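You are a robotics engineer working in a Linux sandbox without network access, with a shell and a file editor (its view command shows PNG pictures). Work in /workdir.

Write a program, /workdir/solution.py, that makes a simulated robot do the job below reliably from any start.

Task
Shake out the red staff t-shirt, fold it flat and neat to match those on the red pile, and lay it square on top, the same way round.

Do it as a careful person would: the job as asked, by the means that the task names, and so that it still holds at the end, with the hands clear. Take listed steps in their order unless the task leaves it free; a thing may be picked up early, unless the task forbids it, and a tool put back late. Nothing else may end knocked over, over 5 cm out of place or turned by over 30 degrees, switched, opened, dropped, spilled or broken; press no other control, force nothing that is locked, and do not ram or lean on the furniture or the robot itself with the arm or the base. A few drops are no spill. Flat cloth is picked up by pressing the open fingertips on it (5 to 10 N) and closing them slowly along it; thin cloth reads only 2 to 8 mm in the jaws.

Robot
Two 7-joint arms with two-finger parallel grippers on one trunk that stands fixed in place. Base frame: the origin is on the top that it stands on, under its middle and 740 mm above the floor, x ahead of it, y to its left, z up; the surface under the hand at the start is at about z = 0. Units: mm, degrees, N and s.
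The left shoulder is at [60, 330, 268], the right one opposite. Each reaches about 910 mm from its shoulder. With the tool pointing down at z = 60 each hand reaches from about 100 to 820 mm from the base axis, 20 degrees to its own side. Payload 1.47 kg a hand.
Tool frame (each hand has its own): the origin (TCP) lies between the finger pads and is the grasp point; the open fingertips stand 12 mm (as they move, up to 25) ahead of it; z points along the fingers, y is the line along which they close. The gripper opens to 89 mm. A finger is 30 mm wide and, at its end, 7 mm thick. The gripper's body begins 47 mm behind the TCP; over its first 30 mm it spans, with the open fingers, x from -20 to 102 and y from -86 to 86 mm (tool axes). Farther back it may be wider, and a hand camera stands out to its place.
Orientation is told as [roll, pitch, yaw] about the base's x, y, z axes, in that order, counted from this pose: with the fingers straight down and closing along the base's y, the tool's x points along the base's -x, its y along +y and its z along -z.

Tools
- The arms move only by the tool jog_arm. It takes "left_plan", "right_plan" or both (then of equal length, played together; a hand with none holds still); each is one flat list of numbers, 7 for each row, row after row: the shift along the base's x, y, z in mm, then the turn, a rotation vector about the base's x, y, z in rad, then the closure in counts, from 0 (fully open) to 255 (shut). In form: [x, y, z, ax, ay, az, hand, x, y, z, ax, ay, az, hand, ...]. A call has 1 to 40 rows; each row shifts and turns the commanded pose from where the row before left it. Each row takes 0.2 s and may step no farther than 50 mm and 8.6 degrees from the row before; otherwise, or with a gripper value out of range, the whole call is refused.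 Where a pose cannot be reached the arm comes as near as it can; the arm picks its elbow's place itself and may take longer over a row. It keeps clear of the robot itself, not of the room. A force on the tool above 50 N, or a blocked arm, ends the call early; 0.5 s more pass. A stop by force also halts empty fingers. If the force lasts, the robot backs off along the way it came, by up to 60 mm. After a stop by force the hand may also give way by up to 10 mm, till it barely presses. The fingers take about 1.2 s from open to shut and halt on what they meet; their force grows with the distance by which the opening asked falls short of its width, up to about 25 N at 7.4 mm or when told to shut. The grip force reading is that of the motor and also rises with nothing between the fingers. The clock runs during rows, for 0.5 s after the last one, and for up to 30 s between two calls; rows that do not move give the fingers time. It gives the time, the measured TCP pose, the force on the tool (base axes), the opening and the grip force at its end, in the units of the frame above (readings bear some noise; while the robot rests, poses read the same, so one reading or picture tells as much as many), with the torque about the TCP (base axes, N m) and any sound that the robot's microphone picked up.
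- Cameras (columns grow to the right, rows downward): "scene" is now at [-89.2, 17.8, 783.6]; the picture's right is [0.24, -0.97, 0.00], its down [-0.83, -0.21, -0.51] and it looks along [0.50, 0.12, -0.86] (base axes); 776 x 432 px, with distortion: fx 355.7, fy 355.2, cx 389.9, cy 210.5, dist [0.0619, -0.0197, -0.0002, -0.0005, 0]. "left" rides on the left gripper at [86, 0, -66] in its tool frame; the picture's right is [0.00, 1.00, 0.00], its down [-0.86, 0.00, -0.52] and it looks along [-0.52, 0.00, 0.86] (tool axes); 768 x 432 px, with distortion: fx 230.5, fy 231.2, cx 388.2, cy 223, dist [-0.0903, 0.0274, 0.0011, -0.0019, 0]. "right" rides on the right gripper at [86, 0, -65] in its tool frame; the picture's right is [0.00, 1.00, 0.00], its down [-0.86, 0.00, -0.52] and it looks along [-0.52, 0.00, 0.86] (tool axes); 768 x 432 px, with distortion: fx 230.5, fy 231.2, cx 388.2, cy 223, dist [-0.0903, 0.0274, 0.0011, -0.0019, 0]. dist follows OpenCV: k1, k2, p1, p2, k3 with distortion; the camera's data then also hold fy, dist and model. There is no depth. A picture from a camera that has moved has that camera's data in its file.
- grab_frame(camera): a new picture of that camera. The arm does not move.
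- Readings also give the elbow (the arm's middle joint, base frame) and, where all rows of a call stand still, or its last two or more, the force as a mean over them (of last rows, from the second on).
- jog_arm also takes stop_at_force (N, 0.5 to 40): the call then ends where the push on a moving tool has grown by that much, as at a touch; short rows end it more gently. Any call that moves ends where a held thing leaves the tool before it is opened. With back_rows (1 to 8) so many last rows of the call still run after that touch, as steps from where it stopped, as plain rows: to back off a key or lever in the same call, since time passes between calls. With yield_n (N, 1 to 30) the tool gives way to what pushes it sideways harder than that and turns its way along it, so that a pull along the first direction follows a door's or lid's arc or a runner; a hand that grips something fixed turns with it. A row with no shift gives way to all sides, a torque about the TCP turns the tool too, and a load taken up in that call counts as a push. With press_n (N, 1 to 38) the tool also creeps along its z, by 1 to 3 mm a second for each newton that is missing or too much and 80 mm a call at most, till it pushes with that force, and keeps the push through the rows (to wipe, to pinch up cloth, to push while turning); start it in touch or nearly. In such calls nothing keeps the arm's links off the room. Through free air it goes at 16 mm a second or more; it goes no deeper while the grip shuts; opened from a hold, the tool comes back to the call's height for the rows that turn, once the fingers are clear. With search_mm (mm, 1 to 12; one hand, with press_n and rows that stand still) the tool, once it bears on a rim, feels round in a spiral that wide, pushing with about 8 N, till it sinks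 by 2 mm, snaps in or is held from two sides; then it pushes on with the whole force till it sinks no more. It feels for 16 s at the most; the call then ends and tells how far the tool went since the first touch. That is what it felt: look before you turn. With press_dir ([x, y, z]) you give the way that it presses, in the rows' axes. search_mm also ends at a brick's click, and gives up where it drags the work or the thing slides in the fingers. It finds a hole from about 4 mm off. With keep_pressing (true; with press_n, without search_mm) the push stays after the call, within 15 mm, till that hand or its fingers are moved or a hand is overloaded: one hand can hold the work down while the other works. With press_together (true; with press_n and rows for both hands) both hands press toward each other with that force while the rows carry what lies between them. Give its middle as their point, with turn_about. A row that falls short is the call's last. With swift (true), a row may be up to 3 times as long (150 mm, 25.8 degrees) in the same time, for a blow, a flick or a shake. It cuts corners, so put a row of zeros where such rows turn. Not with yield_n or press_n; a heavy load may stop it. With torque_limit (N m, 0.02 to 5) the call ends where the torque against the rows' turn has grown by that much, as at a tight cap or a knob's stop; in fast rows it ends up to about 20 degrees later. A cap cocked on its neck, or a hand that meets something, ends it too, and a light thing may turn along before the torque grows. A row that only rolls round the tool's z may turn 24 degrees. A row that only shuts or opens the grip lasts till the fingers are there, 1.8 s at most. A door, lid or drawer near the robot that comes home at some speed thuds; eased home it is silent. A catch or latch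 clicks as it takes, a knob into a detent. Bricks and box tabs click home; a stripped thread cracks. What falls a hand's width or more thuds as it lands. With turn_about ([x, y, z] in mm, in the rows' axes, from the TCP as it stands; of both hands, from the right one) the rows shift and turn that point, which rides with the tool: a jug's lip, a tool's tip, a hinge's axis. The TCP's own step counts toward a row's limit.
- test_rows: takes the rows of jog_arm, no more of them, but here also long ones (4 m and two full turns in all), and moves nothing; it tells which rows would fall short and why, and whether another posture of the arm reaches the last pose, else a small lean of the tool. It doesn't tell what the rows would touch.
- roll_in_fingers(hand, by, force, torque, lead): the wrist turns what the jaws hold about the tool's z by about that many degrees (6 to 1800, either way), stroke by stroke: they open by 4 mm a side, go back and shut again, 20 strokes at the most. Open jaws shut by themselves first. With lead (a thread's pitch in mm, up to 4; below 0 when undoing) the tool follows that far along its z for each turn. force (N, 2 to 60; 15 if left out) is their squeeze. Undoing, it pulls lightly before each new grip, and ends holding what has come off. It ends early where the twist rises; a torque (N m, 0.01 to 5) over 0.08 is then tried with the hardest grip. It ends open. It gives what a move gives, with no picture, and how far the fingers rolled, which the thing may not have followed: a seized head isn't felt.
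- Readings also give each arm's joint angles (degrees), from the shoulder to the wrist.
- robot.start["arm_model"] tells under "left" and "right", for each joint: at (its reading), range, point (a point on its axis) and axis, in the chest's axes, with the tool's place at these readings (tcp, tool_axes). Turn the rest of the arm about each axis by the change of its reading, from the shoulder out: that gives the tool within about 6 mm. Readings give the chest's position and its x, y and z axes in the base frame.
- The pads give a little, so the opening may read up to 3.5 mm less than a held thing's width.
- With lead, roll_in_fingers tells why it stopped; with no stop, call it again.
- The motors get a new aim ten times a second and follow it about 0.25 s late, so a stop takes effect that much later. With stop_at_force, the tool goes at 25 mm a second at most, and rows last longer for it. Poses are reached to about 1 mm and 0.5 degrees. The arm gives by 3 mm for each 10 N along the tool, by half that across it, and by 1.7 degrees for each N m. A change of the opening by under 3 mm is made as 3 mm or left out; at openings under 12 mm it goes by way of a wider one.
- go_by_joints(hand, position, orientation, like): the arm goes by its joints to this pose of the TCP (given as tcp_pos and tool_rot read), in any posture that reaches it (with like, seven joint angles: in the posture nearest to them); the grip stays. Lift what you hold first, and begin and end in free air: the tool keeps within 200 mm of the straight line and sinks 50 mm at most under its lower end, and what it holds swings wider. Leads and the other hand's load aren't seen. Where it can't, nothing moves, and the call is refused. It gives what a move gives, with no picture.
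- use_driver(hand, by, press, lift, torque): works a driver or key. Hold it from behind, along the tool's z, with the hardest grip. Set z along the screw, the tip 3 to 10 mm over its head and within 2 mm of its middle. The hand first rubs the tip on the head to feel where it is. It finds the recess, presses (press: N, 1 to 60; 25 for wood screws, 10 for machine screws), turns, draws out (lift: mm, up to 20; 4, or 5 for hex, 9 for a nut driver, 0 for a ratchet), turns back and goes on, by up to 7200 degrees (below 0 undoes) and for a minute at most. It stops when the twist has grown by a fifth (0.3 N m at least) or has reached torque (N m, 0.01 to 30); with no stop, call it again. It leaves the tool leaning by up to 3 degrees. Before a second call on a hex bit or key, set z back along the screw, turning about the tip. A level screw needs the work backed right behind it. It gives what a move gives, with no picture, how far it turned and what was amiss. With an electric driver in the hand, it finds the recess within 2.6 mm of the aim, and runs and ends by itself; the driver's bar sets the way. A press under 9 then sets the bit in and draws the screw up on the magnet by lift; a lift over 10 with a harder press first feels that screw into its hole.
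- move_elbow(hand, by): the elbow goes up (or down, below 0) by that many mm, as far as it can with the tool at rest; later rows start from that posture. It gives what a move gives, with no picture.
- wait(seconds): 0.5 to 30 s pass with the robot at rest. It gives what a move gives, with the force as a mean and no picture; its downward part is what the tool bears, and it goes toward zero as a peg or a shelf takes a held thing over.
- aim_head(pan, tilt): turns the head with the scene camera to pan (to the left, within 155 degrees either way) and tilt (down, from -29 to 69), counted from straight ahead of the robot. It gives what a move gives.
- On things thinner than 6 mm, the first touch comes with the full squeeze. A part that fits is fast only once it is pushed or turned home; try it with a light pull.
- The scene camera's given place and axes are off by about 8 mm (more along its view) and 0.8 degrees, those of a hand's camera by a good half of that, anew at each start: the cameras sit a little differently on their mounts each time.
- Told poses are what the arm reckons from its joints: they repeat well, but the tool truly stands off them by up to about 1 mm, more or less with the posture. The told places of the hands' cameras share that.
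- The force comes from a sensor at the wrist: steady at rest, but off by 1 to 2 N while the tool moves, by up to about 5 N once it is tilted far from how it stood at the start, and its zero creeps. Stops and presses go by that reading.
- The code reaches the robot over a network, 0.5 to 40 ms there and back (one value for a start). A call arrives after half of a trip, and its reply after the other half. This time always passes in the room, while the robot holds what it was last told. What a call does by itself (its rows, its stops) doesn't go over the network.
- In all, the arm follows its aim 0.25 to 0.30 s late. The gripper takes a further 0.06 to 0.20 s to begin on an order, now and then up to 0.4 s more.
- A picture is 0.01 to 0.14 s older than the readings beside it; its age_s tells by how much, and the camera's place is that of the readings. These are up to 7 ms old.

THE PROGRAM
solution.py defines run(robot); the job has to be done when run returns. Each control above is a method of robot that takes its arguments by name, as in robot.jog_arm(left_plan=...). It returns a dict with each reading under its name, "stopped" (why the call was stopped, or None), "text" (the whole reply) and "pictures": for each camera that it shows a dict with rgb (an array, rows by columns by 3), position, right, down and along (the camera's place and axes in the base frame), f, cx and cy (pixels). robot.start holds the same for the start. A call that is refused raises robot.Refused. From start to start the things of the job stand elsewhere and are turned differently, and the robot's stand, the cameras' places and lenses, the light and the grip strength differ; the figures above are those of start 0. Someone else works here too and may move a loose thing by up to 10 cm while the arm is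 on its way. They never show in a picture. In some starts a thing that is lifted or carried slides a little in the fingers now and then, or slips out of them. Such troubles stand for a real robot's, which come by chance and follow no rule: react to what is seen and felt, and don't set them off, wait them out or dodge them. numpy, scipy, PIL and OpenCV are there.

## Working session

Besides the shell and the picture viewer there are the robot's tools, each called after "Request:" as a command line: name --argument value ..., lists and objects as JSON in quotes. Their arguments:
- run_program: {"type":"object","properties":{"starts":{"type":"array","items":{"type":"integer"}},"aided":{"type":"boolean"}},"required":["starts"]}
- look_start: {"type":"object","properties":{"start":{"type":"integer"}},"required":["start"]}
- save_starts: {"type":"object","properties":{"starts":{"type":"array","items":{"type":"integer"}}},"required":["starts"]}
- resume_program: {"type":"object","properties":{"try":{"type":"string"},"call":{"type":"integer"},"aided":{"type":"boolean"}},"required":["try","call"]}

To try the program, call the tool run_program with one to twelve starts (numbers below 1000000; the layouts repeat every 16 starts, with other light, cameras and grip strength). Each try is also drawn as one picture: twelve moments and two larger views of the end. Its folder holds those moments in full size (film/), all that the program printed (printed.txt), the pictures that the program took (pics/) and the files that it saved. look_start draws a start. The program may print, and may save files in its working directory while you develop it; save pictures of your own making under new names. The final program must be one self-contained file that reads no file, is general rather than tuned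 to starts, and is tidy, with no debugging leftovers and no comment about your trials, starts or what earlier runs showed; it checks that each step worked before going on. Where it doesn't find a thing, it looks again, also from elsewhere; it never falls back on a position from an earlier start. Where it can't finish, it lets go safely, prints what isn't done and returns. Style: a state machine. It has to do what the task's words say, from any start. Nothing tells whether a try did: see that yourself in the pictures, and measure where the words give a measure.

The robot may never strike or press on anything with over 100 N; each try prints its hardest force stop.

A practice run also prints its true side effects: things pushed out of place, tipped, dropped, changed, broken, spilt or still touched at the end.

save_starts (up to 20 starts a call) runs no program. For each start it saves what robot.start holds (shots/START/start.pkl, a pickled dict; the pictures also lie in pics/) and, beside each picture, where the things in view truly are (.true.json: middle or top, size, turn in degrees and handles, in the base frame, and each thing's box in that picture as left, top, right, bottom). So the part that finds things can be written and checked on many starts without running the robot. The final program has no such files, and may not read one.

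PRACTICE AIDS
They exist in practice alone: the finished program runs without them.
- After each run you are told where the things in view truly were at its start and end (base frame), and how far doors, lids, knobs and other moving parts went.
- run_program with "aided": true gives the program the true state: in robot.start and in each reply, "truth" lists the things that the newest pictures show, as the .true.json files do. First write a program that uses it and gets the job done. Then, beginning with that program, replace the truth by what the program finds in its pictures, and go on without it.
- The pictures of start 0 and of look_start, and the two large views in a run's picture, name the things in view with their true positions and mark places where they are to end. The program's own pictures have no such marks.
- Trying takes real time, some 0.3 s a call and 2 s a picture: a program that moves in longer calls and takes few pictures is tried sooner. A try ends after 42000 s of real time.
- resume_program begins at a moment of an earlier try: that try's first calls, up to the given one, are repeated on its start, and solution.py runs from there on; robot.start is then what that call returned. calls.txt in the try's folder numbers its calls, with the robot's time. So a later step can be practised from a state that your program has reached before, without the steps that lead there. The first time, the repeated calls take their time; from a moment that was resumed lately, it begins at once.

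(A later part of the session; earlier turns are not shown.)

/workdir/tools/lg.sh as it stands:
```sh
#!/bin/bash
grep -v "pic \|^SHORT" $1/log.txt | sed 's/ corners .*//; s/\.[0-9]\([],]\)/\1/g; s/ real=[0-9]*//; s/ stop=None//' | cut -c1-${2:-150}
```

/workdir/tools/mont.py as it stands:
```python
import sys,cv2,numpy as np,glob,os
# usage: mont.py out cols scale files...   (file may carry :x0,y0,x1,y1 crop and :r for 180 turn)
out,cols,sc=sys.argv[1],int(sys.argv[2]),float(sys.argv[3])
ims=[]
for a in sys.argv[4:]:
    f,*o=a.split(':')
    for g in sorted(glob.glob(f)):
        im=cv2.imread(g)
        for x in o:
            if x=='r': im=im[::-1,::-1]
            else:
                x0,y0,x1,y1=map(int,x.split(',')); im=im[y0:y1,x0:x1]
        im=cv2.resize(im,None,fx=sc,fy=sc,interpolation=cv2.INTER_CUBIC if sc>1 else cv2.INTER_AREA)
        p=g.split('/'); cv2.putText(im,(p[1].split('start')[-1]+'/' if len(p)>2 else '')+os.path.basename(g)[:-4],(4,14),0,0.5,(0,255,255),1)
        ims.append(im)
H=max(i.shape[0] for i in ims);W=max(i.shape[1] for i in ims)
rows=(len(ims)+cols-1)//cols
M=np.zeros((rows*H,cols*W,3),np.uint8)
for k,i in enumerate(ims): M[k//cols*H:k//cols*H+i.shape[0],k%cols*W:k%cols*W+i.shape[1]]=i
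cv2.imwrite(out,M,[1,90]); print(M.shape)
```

View /workdir/viz/a.jpg

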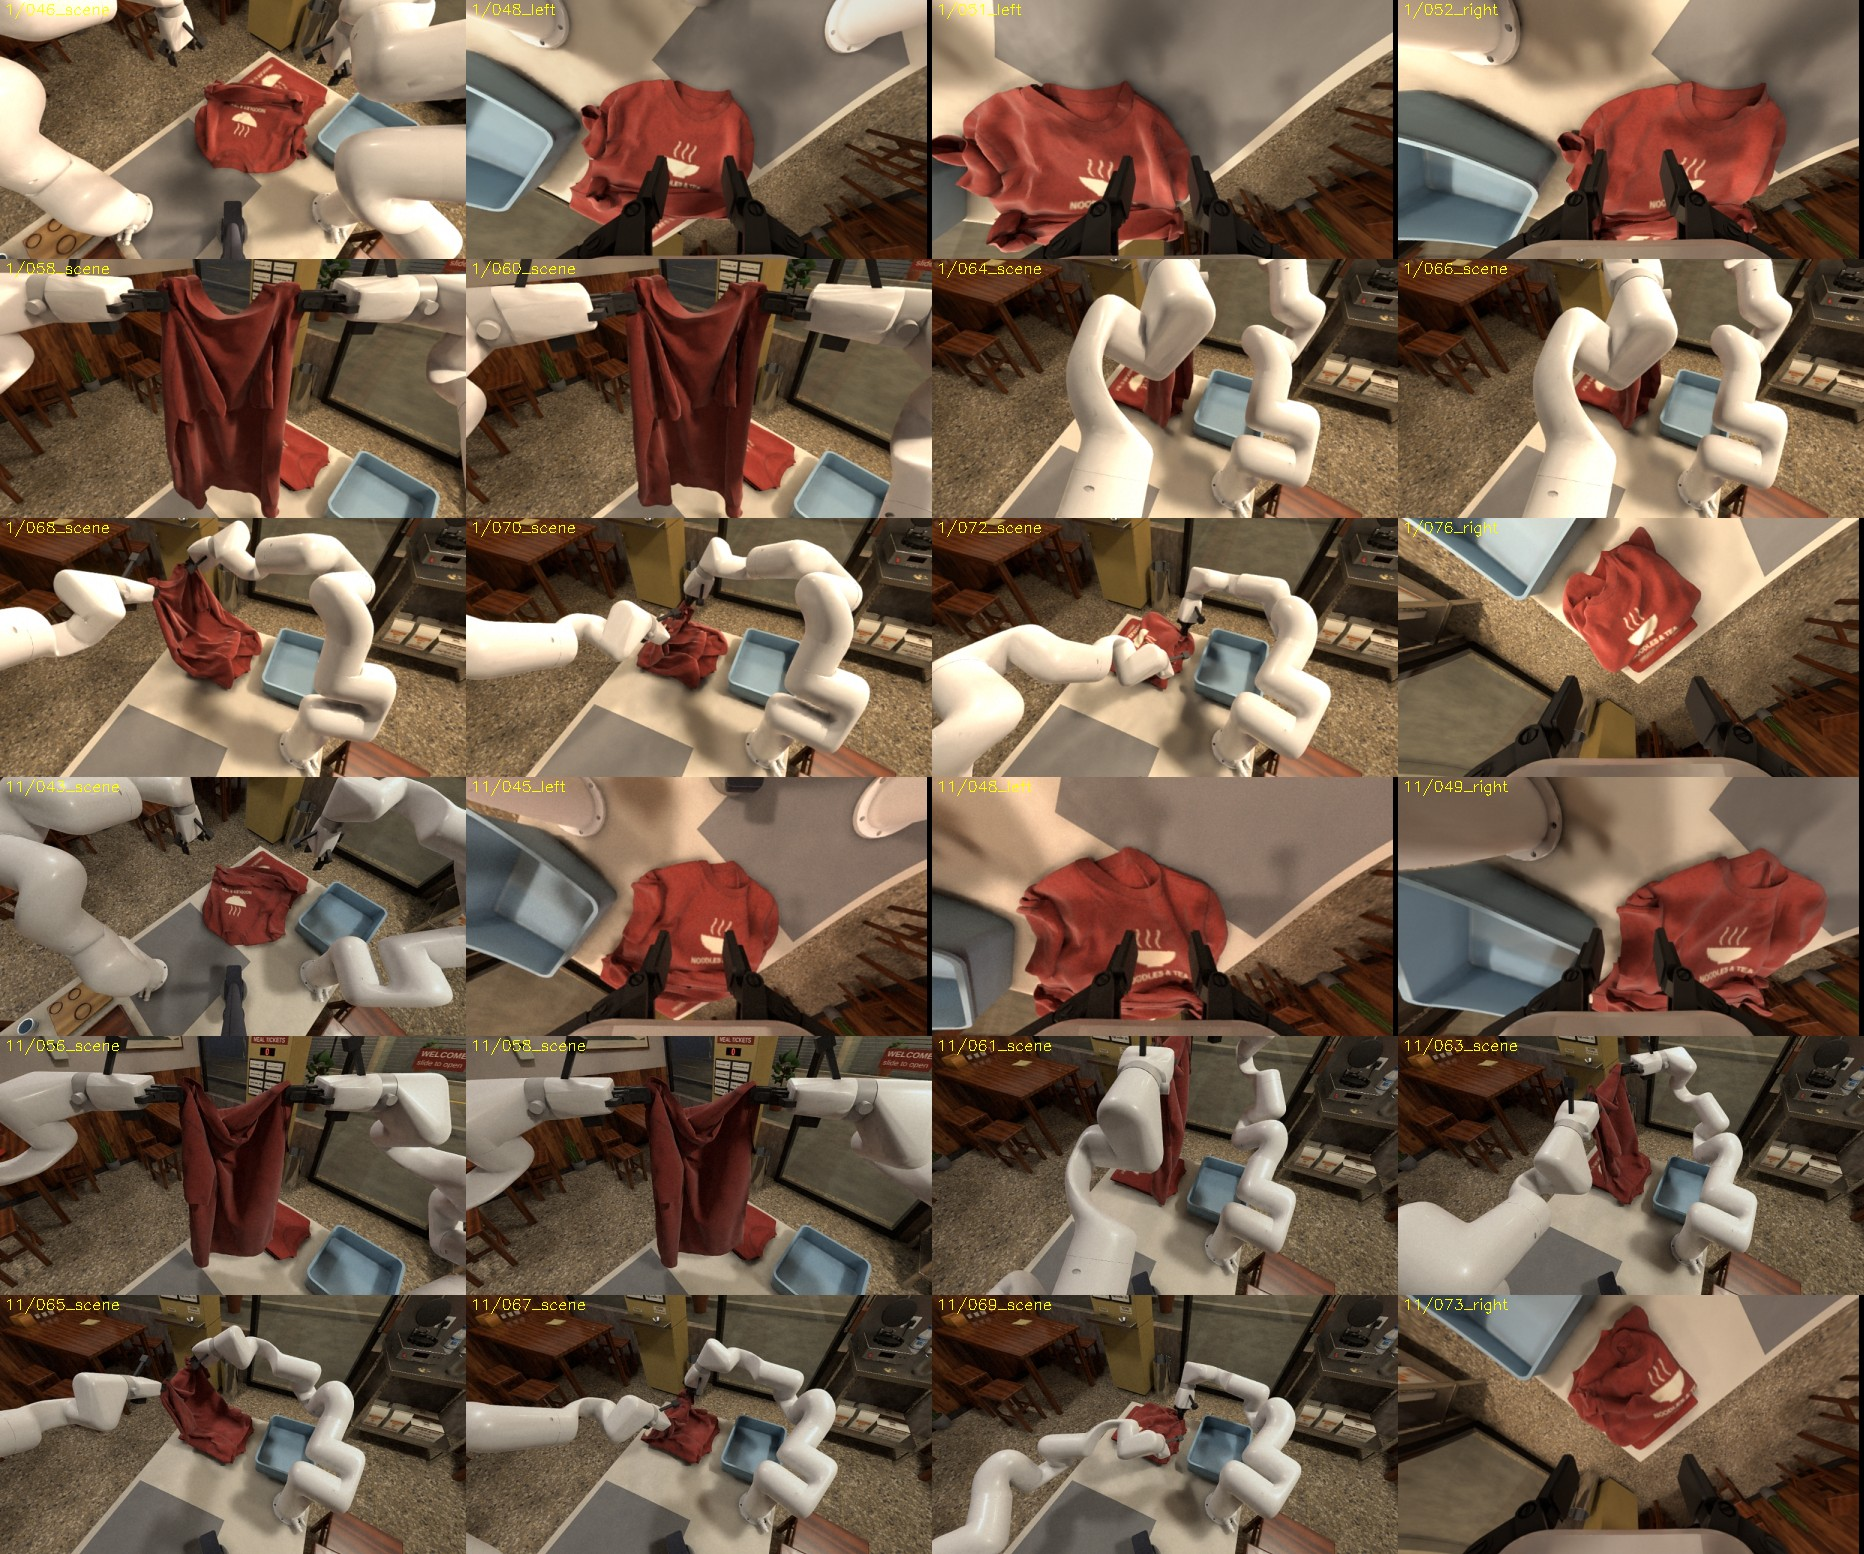

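```bash
cd /workdir; ls -l --time-style=full-iso runs/012_start1/pics/000_left.png runs/012_start1/pics/076_right.png runs/012_start1/log.txt runs/012_start1/film.png | cut -c30-; L=""; for s in 0 2 3 4 5 6 9 10 12; do L="$L $(ls runs/012_start$s/pics/*.png | grep -v '/00[0-9]_' | grep -v right | head -3)"; done; python tools/mont.py viz/a.jpg 6 0.42 $L; for s in 2 4 6 7 10; do echo "--- $s"; grep -A40 '== grab' runs/012_start$s/log.txt | sed 's/ corners.*//' | cut -c1-175 | grep -v '^  File\|^    \|^Trace' | head -24; done
```

```text
727 1970-01-01 00:00:00.000000000 +0000 runs/012_start1/film.png
210 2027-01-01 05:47:21.312462780 +0000 runs/012_start1/log.txt
219 1970-01-01 00:00:00.000000000 +0000 runs/012_start1/pics/000_left.png
663 1970-01-01 00:00:00.000000000 +0000 runs/012_start1/pics/076_right.png
(905, 1956, 3)
--- 2
== grab
  pic scene own [[350, -101, 2], [349, -64, 1], [420, -58, 30], [408, -65, 4]] neck [327, 66, 80] top 142.0
jog t=9.2 L[280, 330, 380][0, 0, 0] F[-0.2, -0.1, -0.1] w88.7 R[342, 18, 300][0, 5, 0] F[0.3, 0.0, 0.3] w88.7 
  pic right own [[350, -101, 2], [349, -64, 1], [420, -58, 30], [408, -65, 4]] neck [327, 66, 80] top 142.0
jog t=16.2 L[280, 330, 380][0, 0, 0] F[-0.1, 0.0, -0.1] w88.7 R[305, 58, 118][0, 0, 0] F[0.0, 0.3, 0.3] w3.6 
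== first_corner
jog t=22.9 L[280, 330, 380][0, 0, 0] F[-0.1, 0.0, -0.2] w88.7 R[531, -213, 339][7, -7, 0] F[-0.2, -0.1, -0.7] w3.2 
  pic scene own [[347, -130, 2], [385, 4, 2], [350, -6, 41], [497, -200, 60]] neck [557, -190, 161] top 321.0
jog t=25.5 L[372, -13, 124][0, 0, -35] F[-0.1, -0.3, 0.3] w64.8 R[531, -213, 340][7, -7, 0] F[-0.3, 0.0, -0.6] w3.2 
  pic left own [[347, -130, 2], [385, 4, 2], [351, -6, 41], [497, -201, 61]] neck [558, -191, 162] top 321.0
jog t=27.5 L[349, -10, 28][0, -1, -35] F[-0.8, 0.0, 4.7] w65.3 R[531, -213, 340][7, -7, 0] F[-0.5, 0.0, -0.6] w3.2 
jog t=30.8 L[349, -11, 32][0, -1, -35] F[-0.5, -0.9, 6.2] w8.3 R[531, -213, 340][7, -7, 0] F[-0.2, 0.1, -0.7] w3.2 
== second_corner
jog t=32.6 L[298, 101, 247][0, 0, -35] F[0.4, -0.6, 0.1] w8.3 R[399, -250, 480][8, -7, 0] F[0.0, 0.5, -1.4] w3.2 
jog t=34.6 L[231, 233, 528][1, 1, 0] F[0.0, -0.2, -1.2] w8.0 R[232, -295, 581][0, 0, 0] F[0.0, 0.2, 0.0] w0.9 stopped in row 8 (right hand): the held thing left the tool; the 
  pic scene own [[294, 465, 200], [234, 276, 483], [227, 234, 527], [340, 315, -3]] neck [337, 359, 255] top 550.0
<run_path>.Setback: no corner came to lie on the table

--- 4
== grab
  pic scene own [[370, -29, 2], [365, 7, 1], [434, 23, 30], [423, 14, 4]] neck [325, 133, 80] top 142.0
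jog t=11.1 L[280, 330, 380][0, 0, 0] F[0.1, 0.0, 0.3] w89.0 R[324, 72, 300][0, 5, 0] F[0.1, 0.1, 0.2] w89.0 
  pic right own [[370, -29, 2], [365, 7, 1], [434, 23, 30], [423, 14, 4]] neck [325, 133, 80] top 142.0
jog t=15.5 L[280, 330, 380][0, 0, 0] F[0.0, 0.0, 0.0] w89.0 R[313, 132, 118][0, 0, 0] F[0.1, -0.3, 0.1] w0.0 
jog t=16.9 L[280, 330, 380][0, 0, 0] F[-0.1, -0.1, 0.1] w89.0 R[336, 82, 299][0, 5, 0] F[-0.1, -0.1, 0.0] w81.9 
  pic right own [[370, -30, 2], [365, 7, 1], [436, 25, 33], [423, 14, 4]] neck [321, 147, 64] top 128.0
jog t=21.7 L[280, 330, 380][0, 0, 0] F[-0.1, 0.2, 0.2] w89.0 R[313, 137, 90][0, 0, 0] F[-0.5, -0.1, 0.4] w8.0 
== first_corner
jog t=28.7 L[280, 330, 380][0, 0, 0] F[0.0, 0.0, 0.0] w89.0 R[532, -213, 340][7, -7, 0] F[-0.4, -0.1, -0.6] w7.0 
  pic scene own [[319, -122, 2], [437, -76, 2], [609, -242, 117], [611, -294, 113]] neck [543, -205, 293] top 341.0
jog t=31.5 L[317, -54, 124][0, 0, -35] F[-0.4, 0.0, -0.3] w64.6 R[531, -213, 340][7, -7, 0] F[-0.4, -0.4, -0.7] w7.0 
  pic left own [[319, -122, 2], [437, -76, 2], [596, -235, 115], [610, -275, 108]] neck [542, -205, 292] top 341.0
jog t=32.7 L[333, -58, 26][0, 0, -34] F[-0.1, 0.5, 1.0] w65.3 R[531, -213, 340][7, -7, 0] F[-0.3, -0.3, -0.8] w7.0 
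jog t=36.0 L[334, -60, 30][0, 0, -34] F[0.1, -0.4, 5.3] w9.0 R[531, -213, 340][7, -7, 0] F[-0.4, -0.2, -0.9] w7.0 
== second_corner
jog t=37.8 L[299, 103, 246][0, 0, -34] F[-0.1, -0.5, 0.0] w9.0 R[400, -250, 479][7, -7, 0] F[-0.5, 0.5, -1.7] w7.0 
jog t=42.1 L[517, 213, 261][0, 0, -2] F[-1.5, -14.7, 0.7] w9.9 R[518, -274, 314][1, 0, 0] F[1.2, 14.6, -1.1] w8.0 
  pic scene own [[506, 232, 181], [585, 226, 19], [403, -191, 45], [522, -295, 64]] neck [540, -271, 241] top 316.0
<run_path>.Setback: no corner came to lie on the table

--- 6
== grab
  pic scene own [[366, -34, 2], [347, -2, 1], [406, 39, 30], [399, 26, 4]] neck [264, 101, 81] top 142.0
jog t=11.4 L[279, 330, 380][0, 0, 0] F[-0.1, -0.1, 0.2] w88.7 R[304, 63, 300][0, 5, 0] F[-0.2, 0.0, -0.3] w88.7 
  pic right own [[366, -34, 2], [347, -2, 1], [406, 39, 30], [399, 26, 4]] neck [264, 101, 81] top 142.0
jog t=15.0 L[279, 330, 380][0, 0, 0] F[0.1, 0.0, 0.1] w88.7 R[260, 98, 117][0, 0, 0] F[0.0, 0.2, -0.1] w0.0 
jog t=17.2 L[279, 330, 380][0, 0, 0] F[0.0, -0.1, 0.1] w88.7 R[292, 54, 300][0, 5, 0] F[-0.1, 0.2, 0.0] w88.7 
  pic right own [[366, -34, 2], [347, -2, 1], [408, 42, 34], [399, 26, 4]] neck [255, 115, 66] top 129.0
jog t=21.4 L[279, 330, 380][0, 0, 0] F[0.0, 0.0, -0.1] w88.7 R[260, 105, 90][0, 0, 0] F[-0.3, 0.1, 0.1] w7.9 
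== first_corner
jog t=29.1 L[279, 330, 380][0, 0, 0] F[0.1, -0.1, 0.2] w88.7 R[532, -212, 340][7, -7, 0] F[-0.5, 0.1, -1.3] w7.2 
  pic scene own [[328, -120, 11], [450, -61, 1], [602, -210, 114], [595, -255, 115]] neck [520, -201, 288] top 335.0
jog t=32.6 L[357, -42, 126][0, 0, -33] F[0.0, -0.1, 0.2] w64.8 R[532, -212, 339][7, -7, 0] F[-0.2, 0.3, -1.3] w7.2 
  pic left own [[328, -120, 11], [450, -61, 1], [604, -208, 113], [601, -257, 115]] neck [520, -201, 287] top 334.0
jog t=34.6 L[343, -52, 26][0, 0, -27] F[0.1, 0.0, 1.1] w65.2 R[532, -212, 339][7, -7, 0] F[-0.4, 0.3, -1.2] w7.2 
jog t=37.7 L[344, -53, 29][0, 0, -27] F[0.5, -0.2, 5.0] w8.5 R[532, -212, 339][7, -7, 0] F[-0.3, 0.3, -1.3] w7.2 
== second_corner
jog t=40.3 L[300, 101, 247][0, 0, -27] F[0.1, -0.3, -0.2] w8.5 R[400, -249, 479][7, -7, -1] F[-0.2, 0.6, -1.4] w7.2 
jog t=42.6 L[193, 221, 545][0, 0, 0] F[0.0, -0.1, -1.1] w7.9 R[194, -280, 596][0, 0, 0] F[-0.2, 0.3, -0.3] w0.0 stopped in row 10 (right hand): the held thing left the tool; t
<run_path>.Setback: the shirt slipped out of the fingers

--- 7
== grab
  pic scene own [[347, -43, 2], [337, -8, 1], [405, 16, 30], [395, 6, 4]] neck [285, 114, 80] top 142.0
jog t=12.2 L[280, 330, 380][0, 0, 0] F[0.1, -0.2, 0.5] w88.8 R[284, 56, 300][0, 5, 0] F[-0.2, 0.0, 0.1] w88.8 
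  pic right own [[347, -43, 2], [337, -8, 1], [405, 16, 30], [395, 6, 4]] neck [285, 114, 80] top 142.0
jog t=19.9 L[280, 330, 380][0, 0, 0] F[-0.2, -0.3, 0.3] w88.8 R[270, 112, 118][0, 0, 0] F[0.2, -0.3, 0.0] w1.2 
== first_corner
jog t=27.0 L[280, 330, 380][0, 0, 0] F[0.0, -0.3, 0.4] w88.8 R[533, -213, 340][7, -7, 0] F[0.1, -0.2, 0.1] w0.0 
<run_path>.Setback: the shirt slipped out of the fingers

--- 10
== grab
  pic scene own [[388, -63, 2], [379, -27, 1], [447, -5, 30], [436, -14, 4]] neck [328, 96, 79] top 141.0
jog t=10.2 L[280, 329, 380][0, 0, 0] F[0.0, -0.1, 0.0] w89.0 R[343, 41, 300][0, 5, 0] F[0.0, 0.1, 0.5] w89.0 
  pic right own [[388, -63, 2], [379, -27, 1], [447, -5, 30], [436, -14, 4]] neck [328, 96, 79] top 141.0
jog t=14.5 L[280, 329, 380][0, 0, 0] F[0.1, -0.1, -0.2] w89.0 R[320, 91, 118][0, 0, 0] F[0.1, 0.0, 0.5] w0.0 
jog t=15.8 L[280, 329, 380][0, 0, 0] F[0.3, 0.0, 0.0] w89.0 R[339, 39, 300][0, 5, 0] F[0.3, 0.2, -0.2] w54.4 
  pic right own [[388, -63, 2], [379, -27, 1], [449, -3, 33], [436, -15, 4]] neck [324, 109, 67] top 129.0
jog t=20.6 L[280, 329, 380][0, 0, 0] F[0.2, 0.1, 0.0] w89.0 R[320, 94, 91][0, 0, 0] F[0.0, -0.1, 0.7] w7.0 
== first_corner
jog t=27.5 L[280, 330, 380][0, 0, 0] F[0.1, 0.0, 0.2] w89.0 R[533, -214, 340][7, -7, 0] F[-0.2, 0.2, -0.7] w6.4 
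  pic scene own [[400, -38, 2], [315, 9, 2], [347, -22, 42], [611, -274, 110]] neck [547, -196, 255] top 337.0
jog t=29.9 L[331, -10, 125][0, 0, -35] F[0.3, -0.4, 0.1] w64.6 R[532, -213, 340][7, -7, 0] F[-0.1, -0.2, -0.4] w6.4 
  pic left own [[400, -38, 2], [315, 9, 2], [347, -22, 42], [593, -260, 104]] neck [546, -195, 255] top 337.0
jog t=31.8 L[331, -18, 28][0, 0, -30] F[0.5, 0.3, 3.5] w68.5 R[532, -212, 340][7, -7, 0] F[0.0, 0.1, -0.4] w6.4 
jog t=35.1 L[332, -19, 34][0, 0, -29] F[0.0, -0.5, 6.3] w7.0 R[532, -213, 340][7, -7, 0] F[-0.1, 0.0, -0.4] w6.4 
== second_corner
jog t=36.9 L[298, 102, 247][0, 0, -30] F[0.0, -0.7, 0.3] w6.4 R[400, -250, 479][7, -7, 0] F[-0.2, 0.7, -0.9] w6.4 
jog t=39.2 L[191, 237, 522][0, 0, 0] F[0.4, 0.1, -1.3] w6.1 R[193, -298, 575][0, 0, 0] F[-0.1, 0.5, 0.3] w0.0 stopped in row 10 (right hand): the held thing left the tool; the
<run_path>.Setback: the shirt slipped out of the fingers
```

View /workdir/viz/a.jpg

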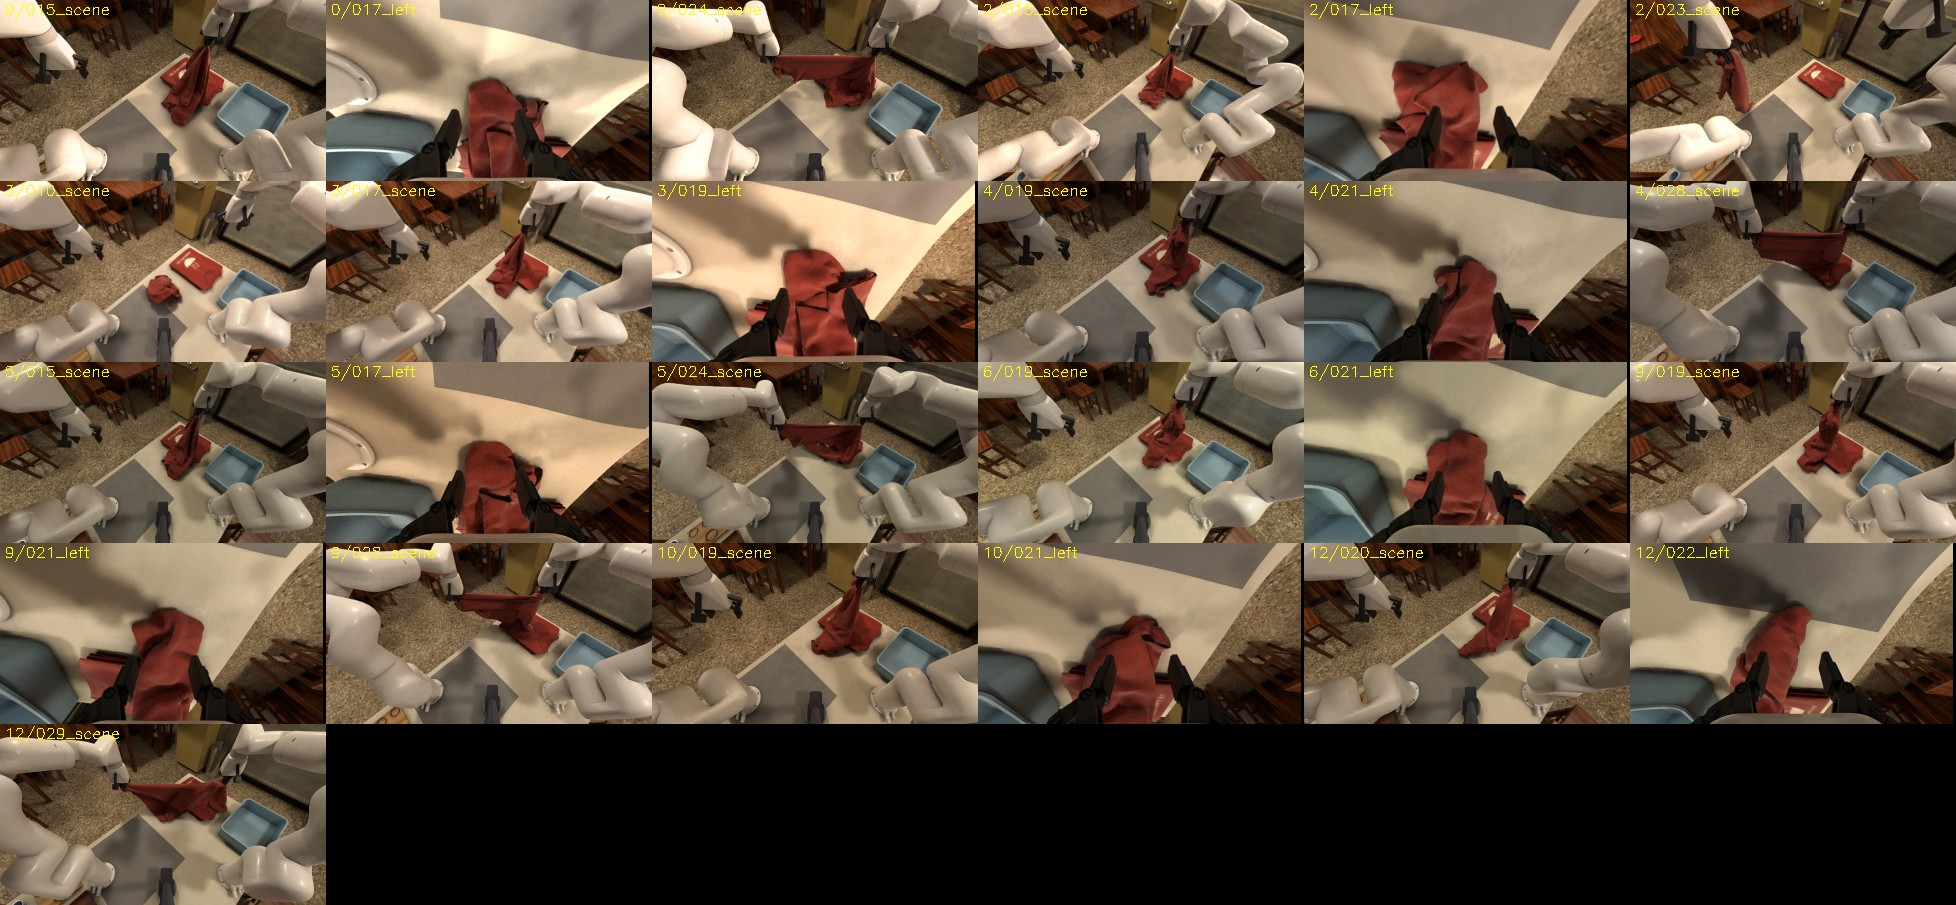

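```bash
cd /workdir; grep -A30 '== fold' runs/012_start1/log.txt | cut -c1-230 | head -24
```

```text
== fold
jog t=90.0 L[338, 134, 717][-173, 90, -84] F[1.2, -1.1, -0.4] w4.0 R[338, -132, 718][-95, 90, 176] F[-1.1, 1.5, -1.3] w3.5 
aim t=91.2 L[338, 134, 717][-173, 90, -83] F[1.2, -1.2, -0.4] w4.0 R[338, -132, 718][-79, 90, -168] F[-1.2, 1.6, -1.4] w3.5 
  pic scene own [[272, -144, 94], [333, 174, 82], [299, 19, 524], [286, -67, 542]] neck [340, 6, 693] top 753.0 corners [[325, 186, 163], [258, -131, 101], [340, -129, 93], [345, 186, 139]]
jog t=93.0 L[325, 131, 716][180, 90, -60] F[1.0, -1.1, -0.6] w4.0 R[326, -129, 718][-127, 90, 114] F[-1.8, 1.9, -1.7] w3.5 
  pic scene own [[268, -134, 94], [300, 173, 82], [284, 40, 521], [291, -61, 543]] neck [347, 6, 694] top 754.0 corners [[290, 180, 150], [256, -121, 101], [352, -117, 611], [315, 184, 101]]
jog t=97.2 L[398, -215, 655][-175, 89, -10] F[0.9, -1.1, -1.2] w4.0 R[559, -387, 660][-166, 90, 107] F[-1.1, 1.3, -1.2] w3.5 
aim t=98.4 L[398, -215, 655][-174, 89, -10] F[0.9, -1.2, -1.2] w4.0 R[559, -387, 660][-167, 90, 106] F[-1.0, 1.2, -1.3] w3.5 
  pic scene own [[481, -356, 46], [352, -209, 19], [394, -281, 455], [491, -342, 483]] neck [501, -277, 622] top 691.0 corners [[344, -202, 48], [463, -384, 111], [575, -357, 538], [452, -148, 43]]
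jog t=100.0 L[397, -215, 630][-177, 89, -13] F[0.8, -1.0, -0.8] w4.0 R[567, -395, 642][-174, 89, 100] F[-1.2, 1.4, -1.4] w3.5 
  pic scene own [[484, -357, 50], [358, -204, 1], [397, -284, 430], [496, -357, 466]] neck [500, -285, 609] top 671.0 corners [[346, -202, 64], [494, -404, 150], [582, -365, 505], [460, -153, 41]]
jog t=103.0 L[605, -16, 358][0, 55, 136] F[1.0, -2.0, 0.0] w4.0 R[753, -188, 358][55, -5, -47] F[-1.9, 2.0, -1.2] w3.5 
  pic scene own [[483, -367, 52], [382, -195, 2], [576, -70, 143], [702, -222, 179]] neck [700, -98, 328] top 375.0 corners [[345, -192, 19], [530, -417, 44], [792, -199, 331], [596, -6, 321]]
jog t=105.3 L[505, -124, 211][-22, 28, 95] F[0.4, -0.9, -0.5] w4.0 R[660, -288, 213][24, -7, -16] F[-0.7, 1.1, -0.5] w3.5 
  pic scene own [[483, -368, 52], [382, -195, 2], [563, -115, 45], [698, -276, 48]] neck [602, -199, 176] top 240.0 corners [[345, -190, 19], [532, -416, 44], [789, -268, 38], [544, 4, 32]]
jog t=106.9 L[401, -233, 77][-24, 19, 81] F[3.2, 1.3, 5.6] w4.0 R[567, -396, 75][24, 18, 9] F[1.4, 1.5, 4.8] w3.5 
  pic scene own [[480, -371, 52], [378, -197, 1], [538, -134, 45], [686, -280, 48]] neck [501, -300, 75] top 95.0 corners [[338, -205, 20], [542, -426, 43], [765, -285, 56], [514, -16, 24]]
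jog t=110.3 L[398, -232, 222][-24, 19, 81] F[0.6, -0.9, -0.2] w47.2 R[566, -396, 223][24, 18, 9] F[-0.2, 0.1, 0.3] w46.7 
jog t=114.2 L[280, 328, 380][0, 0, 0] F[-0.6, -0.4, -0.2] w88.8 R[548, -229, 388][0, 4, 0] F[-0.3, 0.1, 0.0] w88.8 
  pic right own [[481, -372, 52], [378, -197, 1], [538, -134, 44], [685, -281, 48]] neck [502, -300, 78] top 88.0 corners [[339, -207, 9], [556, -431, 47], [766, -284, 55], [516, -16, 22]]
```

```bash
cd /workdir; ls; wc -l dev/*.py
```

```text
dev
pics
runs
shots
solution.py
start0
tools
viz
  101 dev/arms.py
  116 dev/base.py
  497 dev/core.py
   31 dev/exp.py
  158 dev/job.py
    4 dev/mk.py
  122 dev/see.py
   18 dev/t1.py
   11 dev/t2.py
 1058 total
```

```bash
cd /workdir; cat dev/base.py dev/see.py
```

```text
"""Shake out a crumpled t-shirt, fold it and lay it on its pile."""
from dataclasses import dataclass

import cv2
import numpy as np
from scipy.spatial.transform import Rotation

HANDS = ("left", "right")
SIDE = {"left": 1, "right": -1}
OPEN, SHUT = 0, 255
TIP = 25.0          # shut fingertips ahead of the TCP
TOOL_DOWN = np.diag([-1.0, 1.0, -1.0])
UP = np.array([0.0, 0.0, 1.0])


# ---------------------------------------------------------------- geometry

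def vec(x, y, z=0.0):
    return np.array([x, y, z], float)


def level(azimuth):
    """The level unit vector at this azimuth."""
    return vec(np.cos(np.radians(azimuth)), np.sin(np.radians(azimuth)))


def azimuth_of(v):
    return np.degrees(np.arctan2(v[1], v[0]))


def wrap(angle):
    return (angle + 180.0) % 360.0 - 180.0


def tool(yaw=0.0, tilt=0.0, toward=0.0):
    """A tool turned by yaw, whose fingers then lean by tilt toward an azimuth."""
    lean = Rotation.from_rotvec(-np.radians(tilt) * level(toward + 90))
    return (lean * Rotation.from_euler("z", yaw, degrees=True)).as_matrix() @ TOOL_DOWN


def project(cam, points):
    """Pixels of base-frame points; far outside the picture where unseen."""
    d = np.asarray(points, float) - cam["position"]
    depth = d @ cam["along"]
    x = d @ cam["right"] / np.maximum(depth, 1.0)
    y = d @ cam["down"] / np.maximum(depth, 1.0)
    k1, k2, p1, p2, k3 = cam["dist"]
    r2 = x * x + y * y
    gain = 1 + k1 * r2 + k2 * r2 ** 2 + k3 * r2 ** 3
    u = cam["f"] * (x * gain + 2 * p1 * x * y + p2 * (r2 + 2 * x * x)) + cam["cx"]
    v = cam["fy"] * (y * gain + p1 * (r2 + 2 * y * y) + 2 * p2 * x * y) + cam["cy"]
    corner = (cam["cx"] ** 2 + cam["cy"] ** 2) / cam["f"] ** 2
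    unseen = (depth <= 1.0) | (r2 > 1.4 * corner)
    return np.stack([np.where(unseen, -1e4, u), np.where(unseen, -1e4, v)], -1)


def crossing(cam_a, point_a, cam_b, point_b):
    """Where the sight lines of two cameras through two points come closest."""
    a, b = point_a - cam_a["position"], point_b - cam_b["position"]
    gap = cam_b["position"] - cam_a["position"]
    s, t = np.linalg.lstsq(np.stack([a, -b], 1), gap, rcond=None)[0]
    return (cam_a["position"] + s * a + cam_b["position"] + t * b) / 2


# ------------------------------------------------------------------ vision

class View:
    """A picture redrawn to scale on a plane.

    Rows run along `ahead`, columns along `aside`, both counted in mm from `origin`.
    """

    def __init__(self, cam, origin, ahead, aside, reach, pixel=2.0):
        self.origin, self.ahead, self.aside, self.pixel = origin, ahead, aside, pixel
        self.s, self.t = np.meshgrid(np.arange(-reach[0], reach[0] + 0.1, pixel),
                                     np.arange(-reach[1], reach[1] + 0.1, pixel), indexing="ij")
        self.points = self.point(self.s[..., None], self.t[..., None])
        uv = project(cam, self.points).astype(np.float32)
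        height, width = cam["rgb"].shape[:2]
        self.seen = (uv >= 0).all(-1) & (uv[..., 0] < width - 1) & (uv[..., 1] < height - 1)
        smooth = cv2.GaussianBlur(cam["rgb"].astype(np.float32), (0, 0), 0.6)
        self.rgb = cv2.remap(smooth, uv[..., 0], uv[..., 1], cv2.INTER_LINEAR) + 4.0
        r, g, b = np.moveaxis(self.rgb, -1, 0)
        self.red = self.seen & (r > 1.6 * g) & (g - b < 0.2 * (r - b))

    @classmethod
    def flat(cls, cam, origin, azimuth, reach, pixel=2.0):
        return cls(cam, origin, level(azimuth), level(azimuth + 90), reach, pixel)

    def point(self, s, t):
        return self.origin + s * self.ahead + t * self.aside

    def centre(self, mask):
        return self.points[mask].mean(0)

    def area(self, mask):
        return mask.sum() * self.pixel ** 2

    def disc(self, size):
        n = 2 * int(size / self.pixel / 2) + 1
        return cv2.getStructuringElement(cv2.MORPH_ELLIPSE, (n, n))

    def opened(self, mask, size):
        return cv2.morphologyEx(mask.astype(np.uint8), cv2.MORPH_OPEN, self.disc(size)) > 0

    def closed(self, mask, size):
        return cv2.morphologyEx(mask.astype(np.uint8), cv2.MORPH_CLOSE, self.disc(size)) > 0

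    def grown(self, mask, by):
        return cv2.dilate(mask.astype(np.uint8), self.disc(2 * by)) > 0

    def blobs(self, mask, least):
        """The connected parts of a mask of at least that area, the largest first."""
        _, labels, stats, _ = cv2.connectedComponentsWithStats(mask.astype(np.uint8), connectivity=4)
        areas = stats[1:, cv2.CC_STAT_AREA] * self.pixel ** 2
        return [labels == i + 1 for i in np.argsort(-areas) if areas[i] >= least]


def filled(mask):
    """The mask with its holes shut."""
    outlines, _ = cv2.findContours(mask.astype(np.uint8), cv2.RETR_EXTERNAL, cv2.CHAIN_APPROX_NONE)
    return cv2.drawContours(np.zeros(mask.shape, np.uint8), outlines, -1, 1, cv2.FILLED) > 0


def cloth_of(view):
    """Red cloth, with its print."""
    red = view.opened(view.red, 6)
    holes = filled(red) & ~red
    for hole in view.blobs(holes, 26000):
        holes &= ~hole
    return red | holes


def ink_of(view):
    """The pale print that red cloth encloses."""
    cloth = cloth_of(view)
    if not (cloth & view.red).any():
        return cloth
    green = view.rgb[..., 1]
    dark = np.median(green[cloth & view.red])
    inside = cloth & ~view.red
    if not inside.any():
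        return inside
    pale = np.percentile(green[inside], 90)
    return inside & (green > max((dark + pale) / 2, 1.5 * dark))


def logos_in(view):
    """The solid parts of prints, the largest first."""
    return view.blobs(view.opened(ink_of(view), 14), 1500)


@dataclass
class Pile:
    """The top shirt of the pile: the middle of its top, and where its collar points."""
    centre: np.ndarray
    azimuth: float
    length: float
    width: float
    logo: np.ndarray

    def at(self, along, across, up=0.0):
        """A point counted toward the collar, toward the left hand's side, and upward."""
        return self.centre + along * level(self.azimuth) + across * level(self.azimuth - 90) + up * UP

    def covers(self, points, margin):
        d = points - self.centre
        return ((np.abs(d @ level(self.azimuth)) < self.length / 2 + margin)
                & (np.abs(d @ level(self.azimuth + 90)) < self.width / 2 + margin))


def find_logo(cam, near, reach):
    """The middle of the largest print on the level plane through `near`."""
    view = View.flat(cam, near, 0, (reach, reach), 2.0)
    logos = logos_in(view)
    return view.centre(logos[0]) if logos else None


def find_pile(cam, logo):
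    """The folded shirt that bears this print, from a picture taken above it."""
    view = View.flat(cam, logo, 0, (340, 340), 1.5)
    middle = (view.s.shape[0] // 2, view.s.shape[1] // 2)
    shirt = [b for b in view.blobs(view.opened(cloth_of(view), 30), 30000) if b[middle]]
    if not shirt:
        return None
    shirt = view.grown(shirt[0], 12) & cloth_of(view)
    (x, y), sides, turn = cv2.minAreaRect(view.points[shirt][:, :2].astype(np.float32))
    length, width = max(sides), min(sides)
    if view.area(shirt) < 0.85 * length * width:
        return None
    centre = vec(x, y, logo[2])
    azimuth = turn if sides[0] > sides[1] else turn + 90
    along = (view.points[shirt] - centre) @ level(azimuth)
    if (along > length / 2 - 20).sum() > (along < 20 - length / 2).sum():
        azimuth += 180                                          # the collar end is cut away
    return Pile(centre, azimuth % 360, length, width, logo)


def hidden_by(pile, cam, view, margin):
    """The part of a view that the pile takes up."""
    hidden = np.zeros(view.red.shape, bool)
    sight = view.points - cam["position"]
    for z in np.linspace(0, pile.centre[2], 4):
        reach = (z - cam["position"][2]) / sight[..., 2:]
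        hidden |= pile.covers(cam["position"] + reach * sight, margin)
    return hidden


def loose_cloth(cam, view, pile, least):
    """The largest piece of red cloth in a view, apart from the pile."""
    cloth = cloth_of(view) & ~hidden_by(pile, cam, view, 20)
    pieces = view.blobs(cloth, least)
    return pieces[0] if pieces else None


def find_tip(view, cloth, outward, near=None, within=70):
    """The point of the cloth farthest along `outward`, and the azimuth from it into the cloth."""
    points = view.points[view.opened(cloth, 8)]
    options = points
    if near is not None:
        options = points[np.linalg.norm(points - near, axis=1) < within]
    if len(options) == 0:
        return None
    reach = options @ level(outward)
    tip = options[reach > reach.max() - 4].mean(0)
    body = points[np.linalg.norm(points - tip, axis=1) < 55].mean(0)
    return tip, azimuth_of(body - tip)


def hangs_open(cam, left, right):
    """How much of the space under the two hands the cloth fills, and its print if that shows."""
    view = View(cam, (left + right) / 2 - 330 * UP, UP, level(azimuth_of(left - right)), (330, 330), 3.0)
    half = np.linalg.norm(left - right) / 2
    under = (np.abs(view.t) < half - 50) & (view.s > -170) & (view.s < 250)
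    fill = (cloth_of(view) & under).sum() / under.sum()
    logos = [view.centre(b) - view.origin for b in logos_in(view)]
    logos = [p for p in logos if abs(p @ view.aside) < 70 and p[2] > -190]
    return fill, bool(logos)
```

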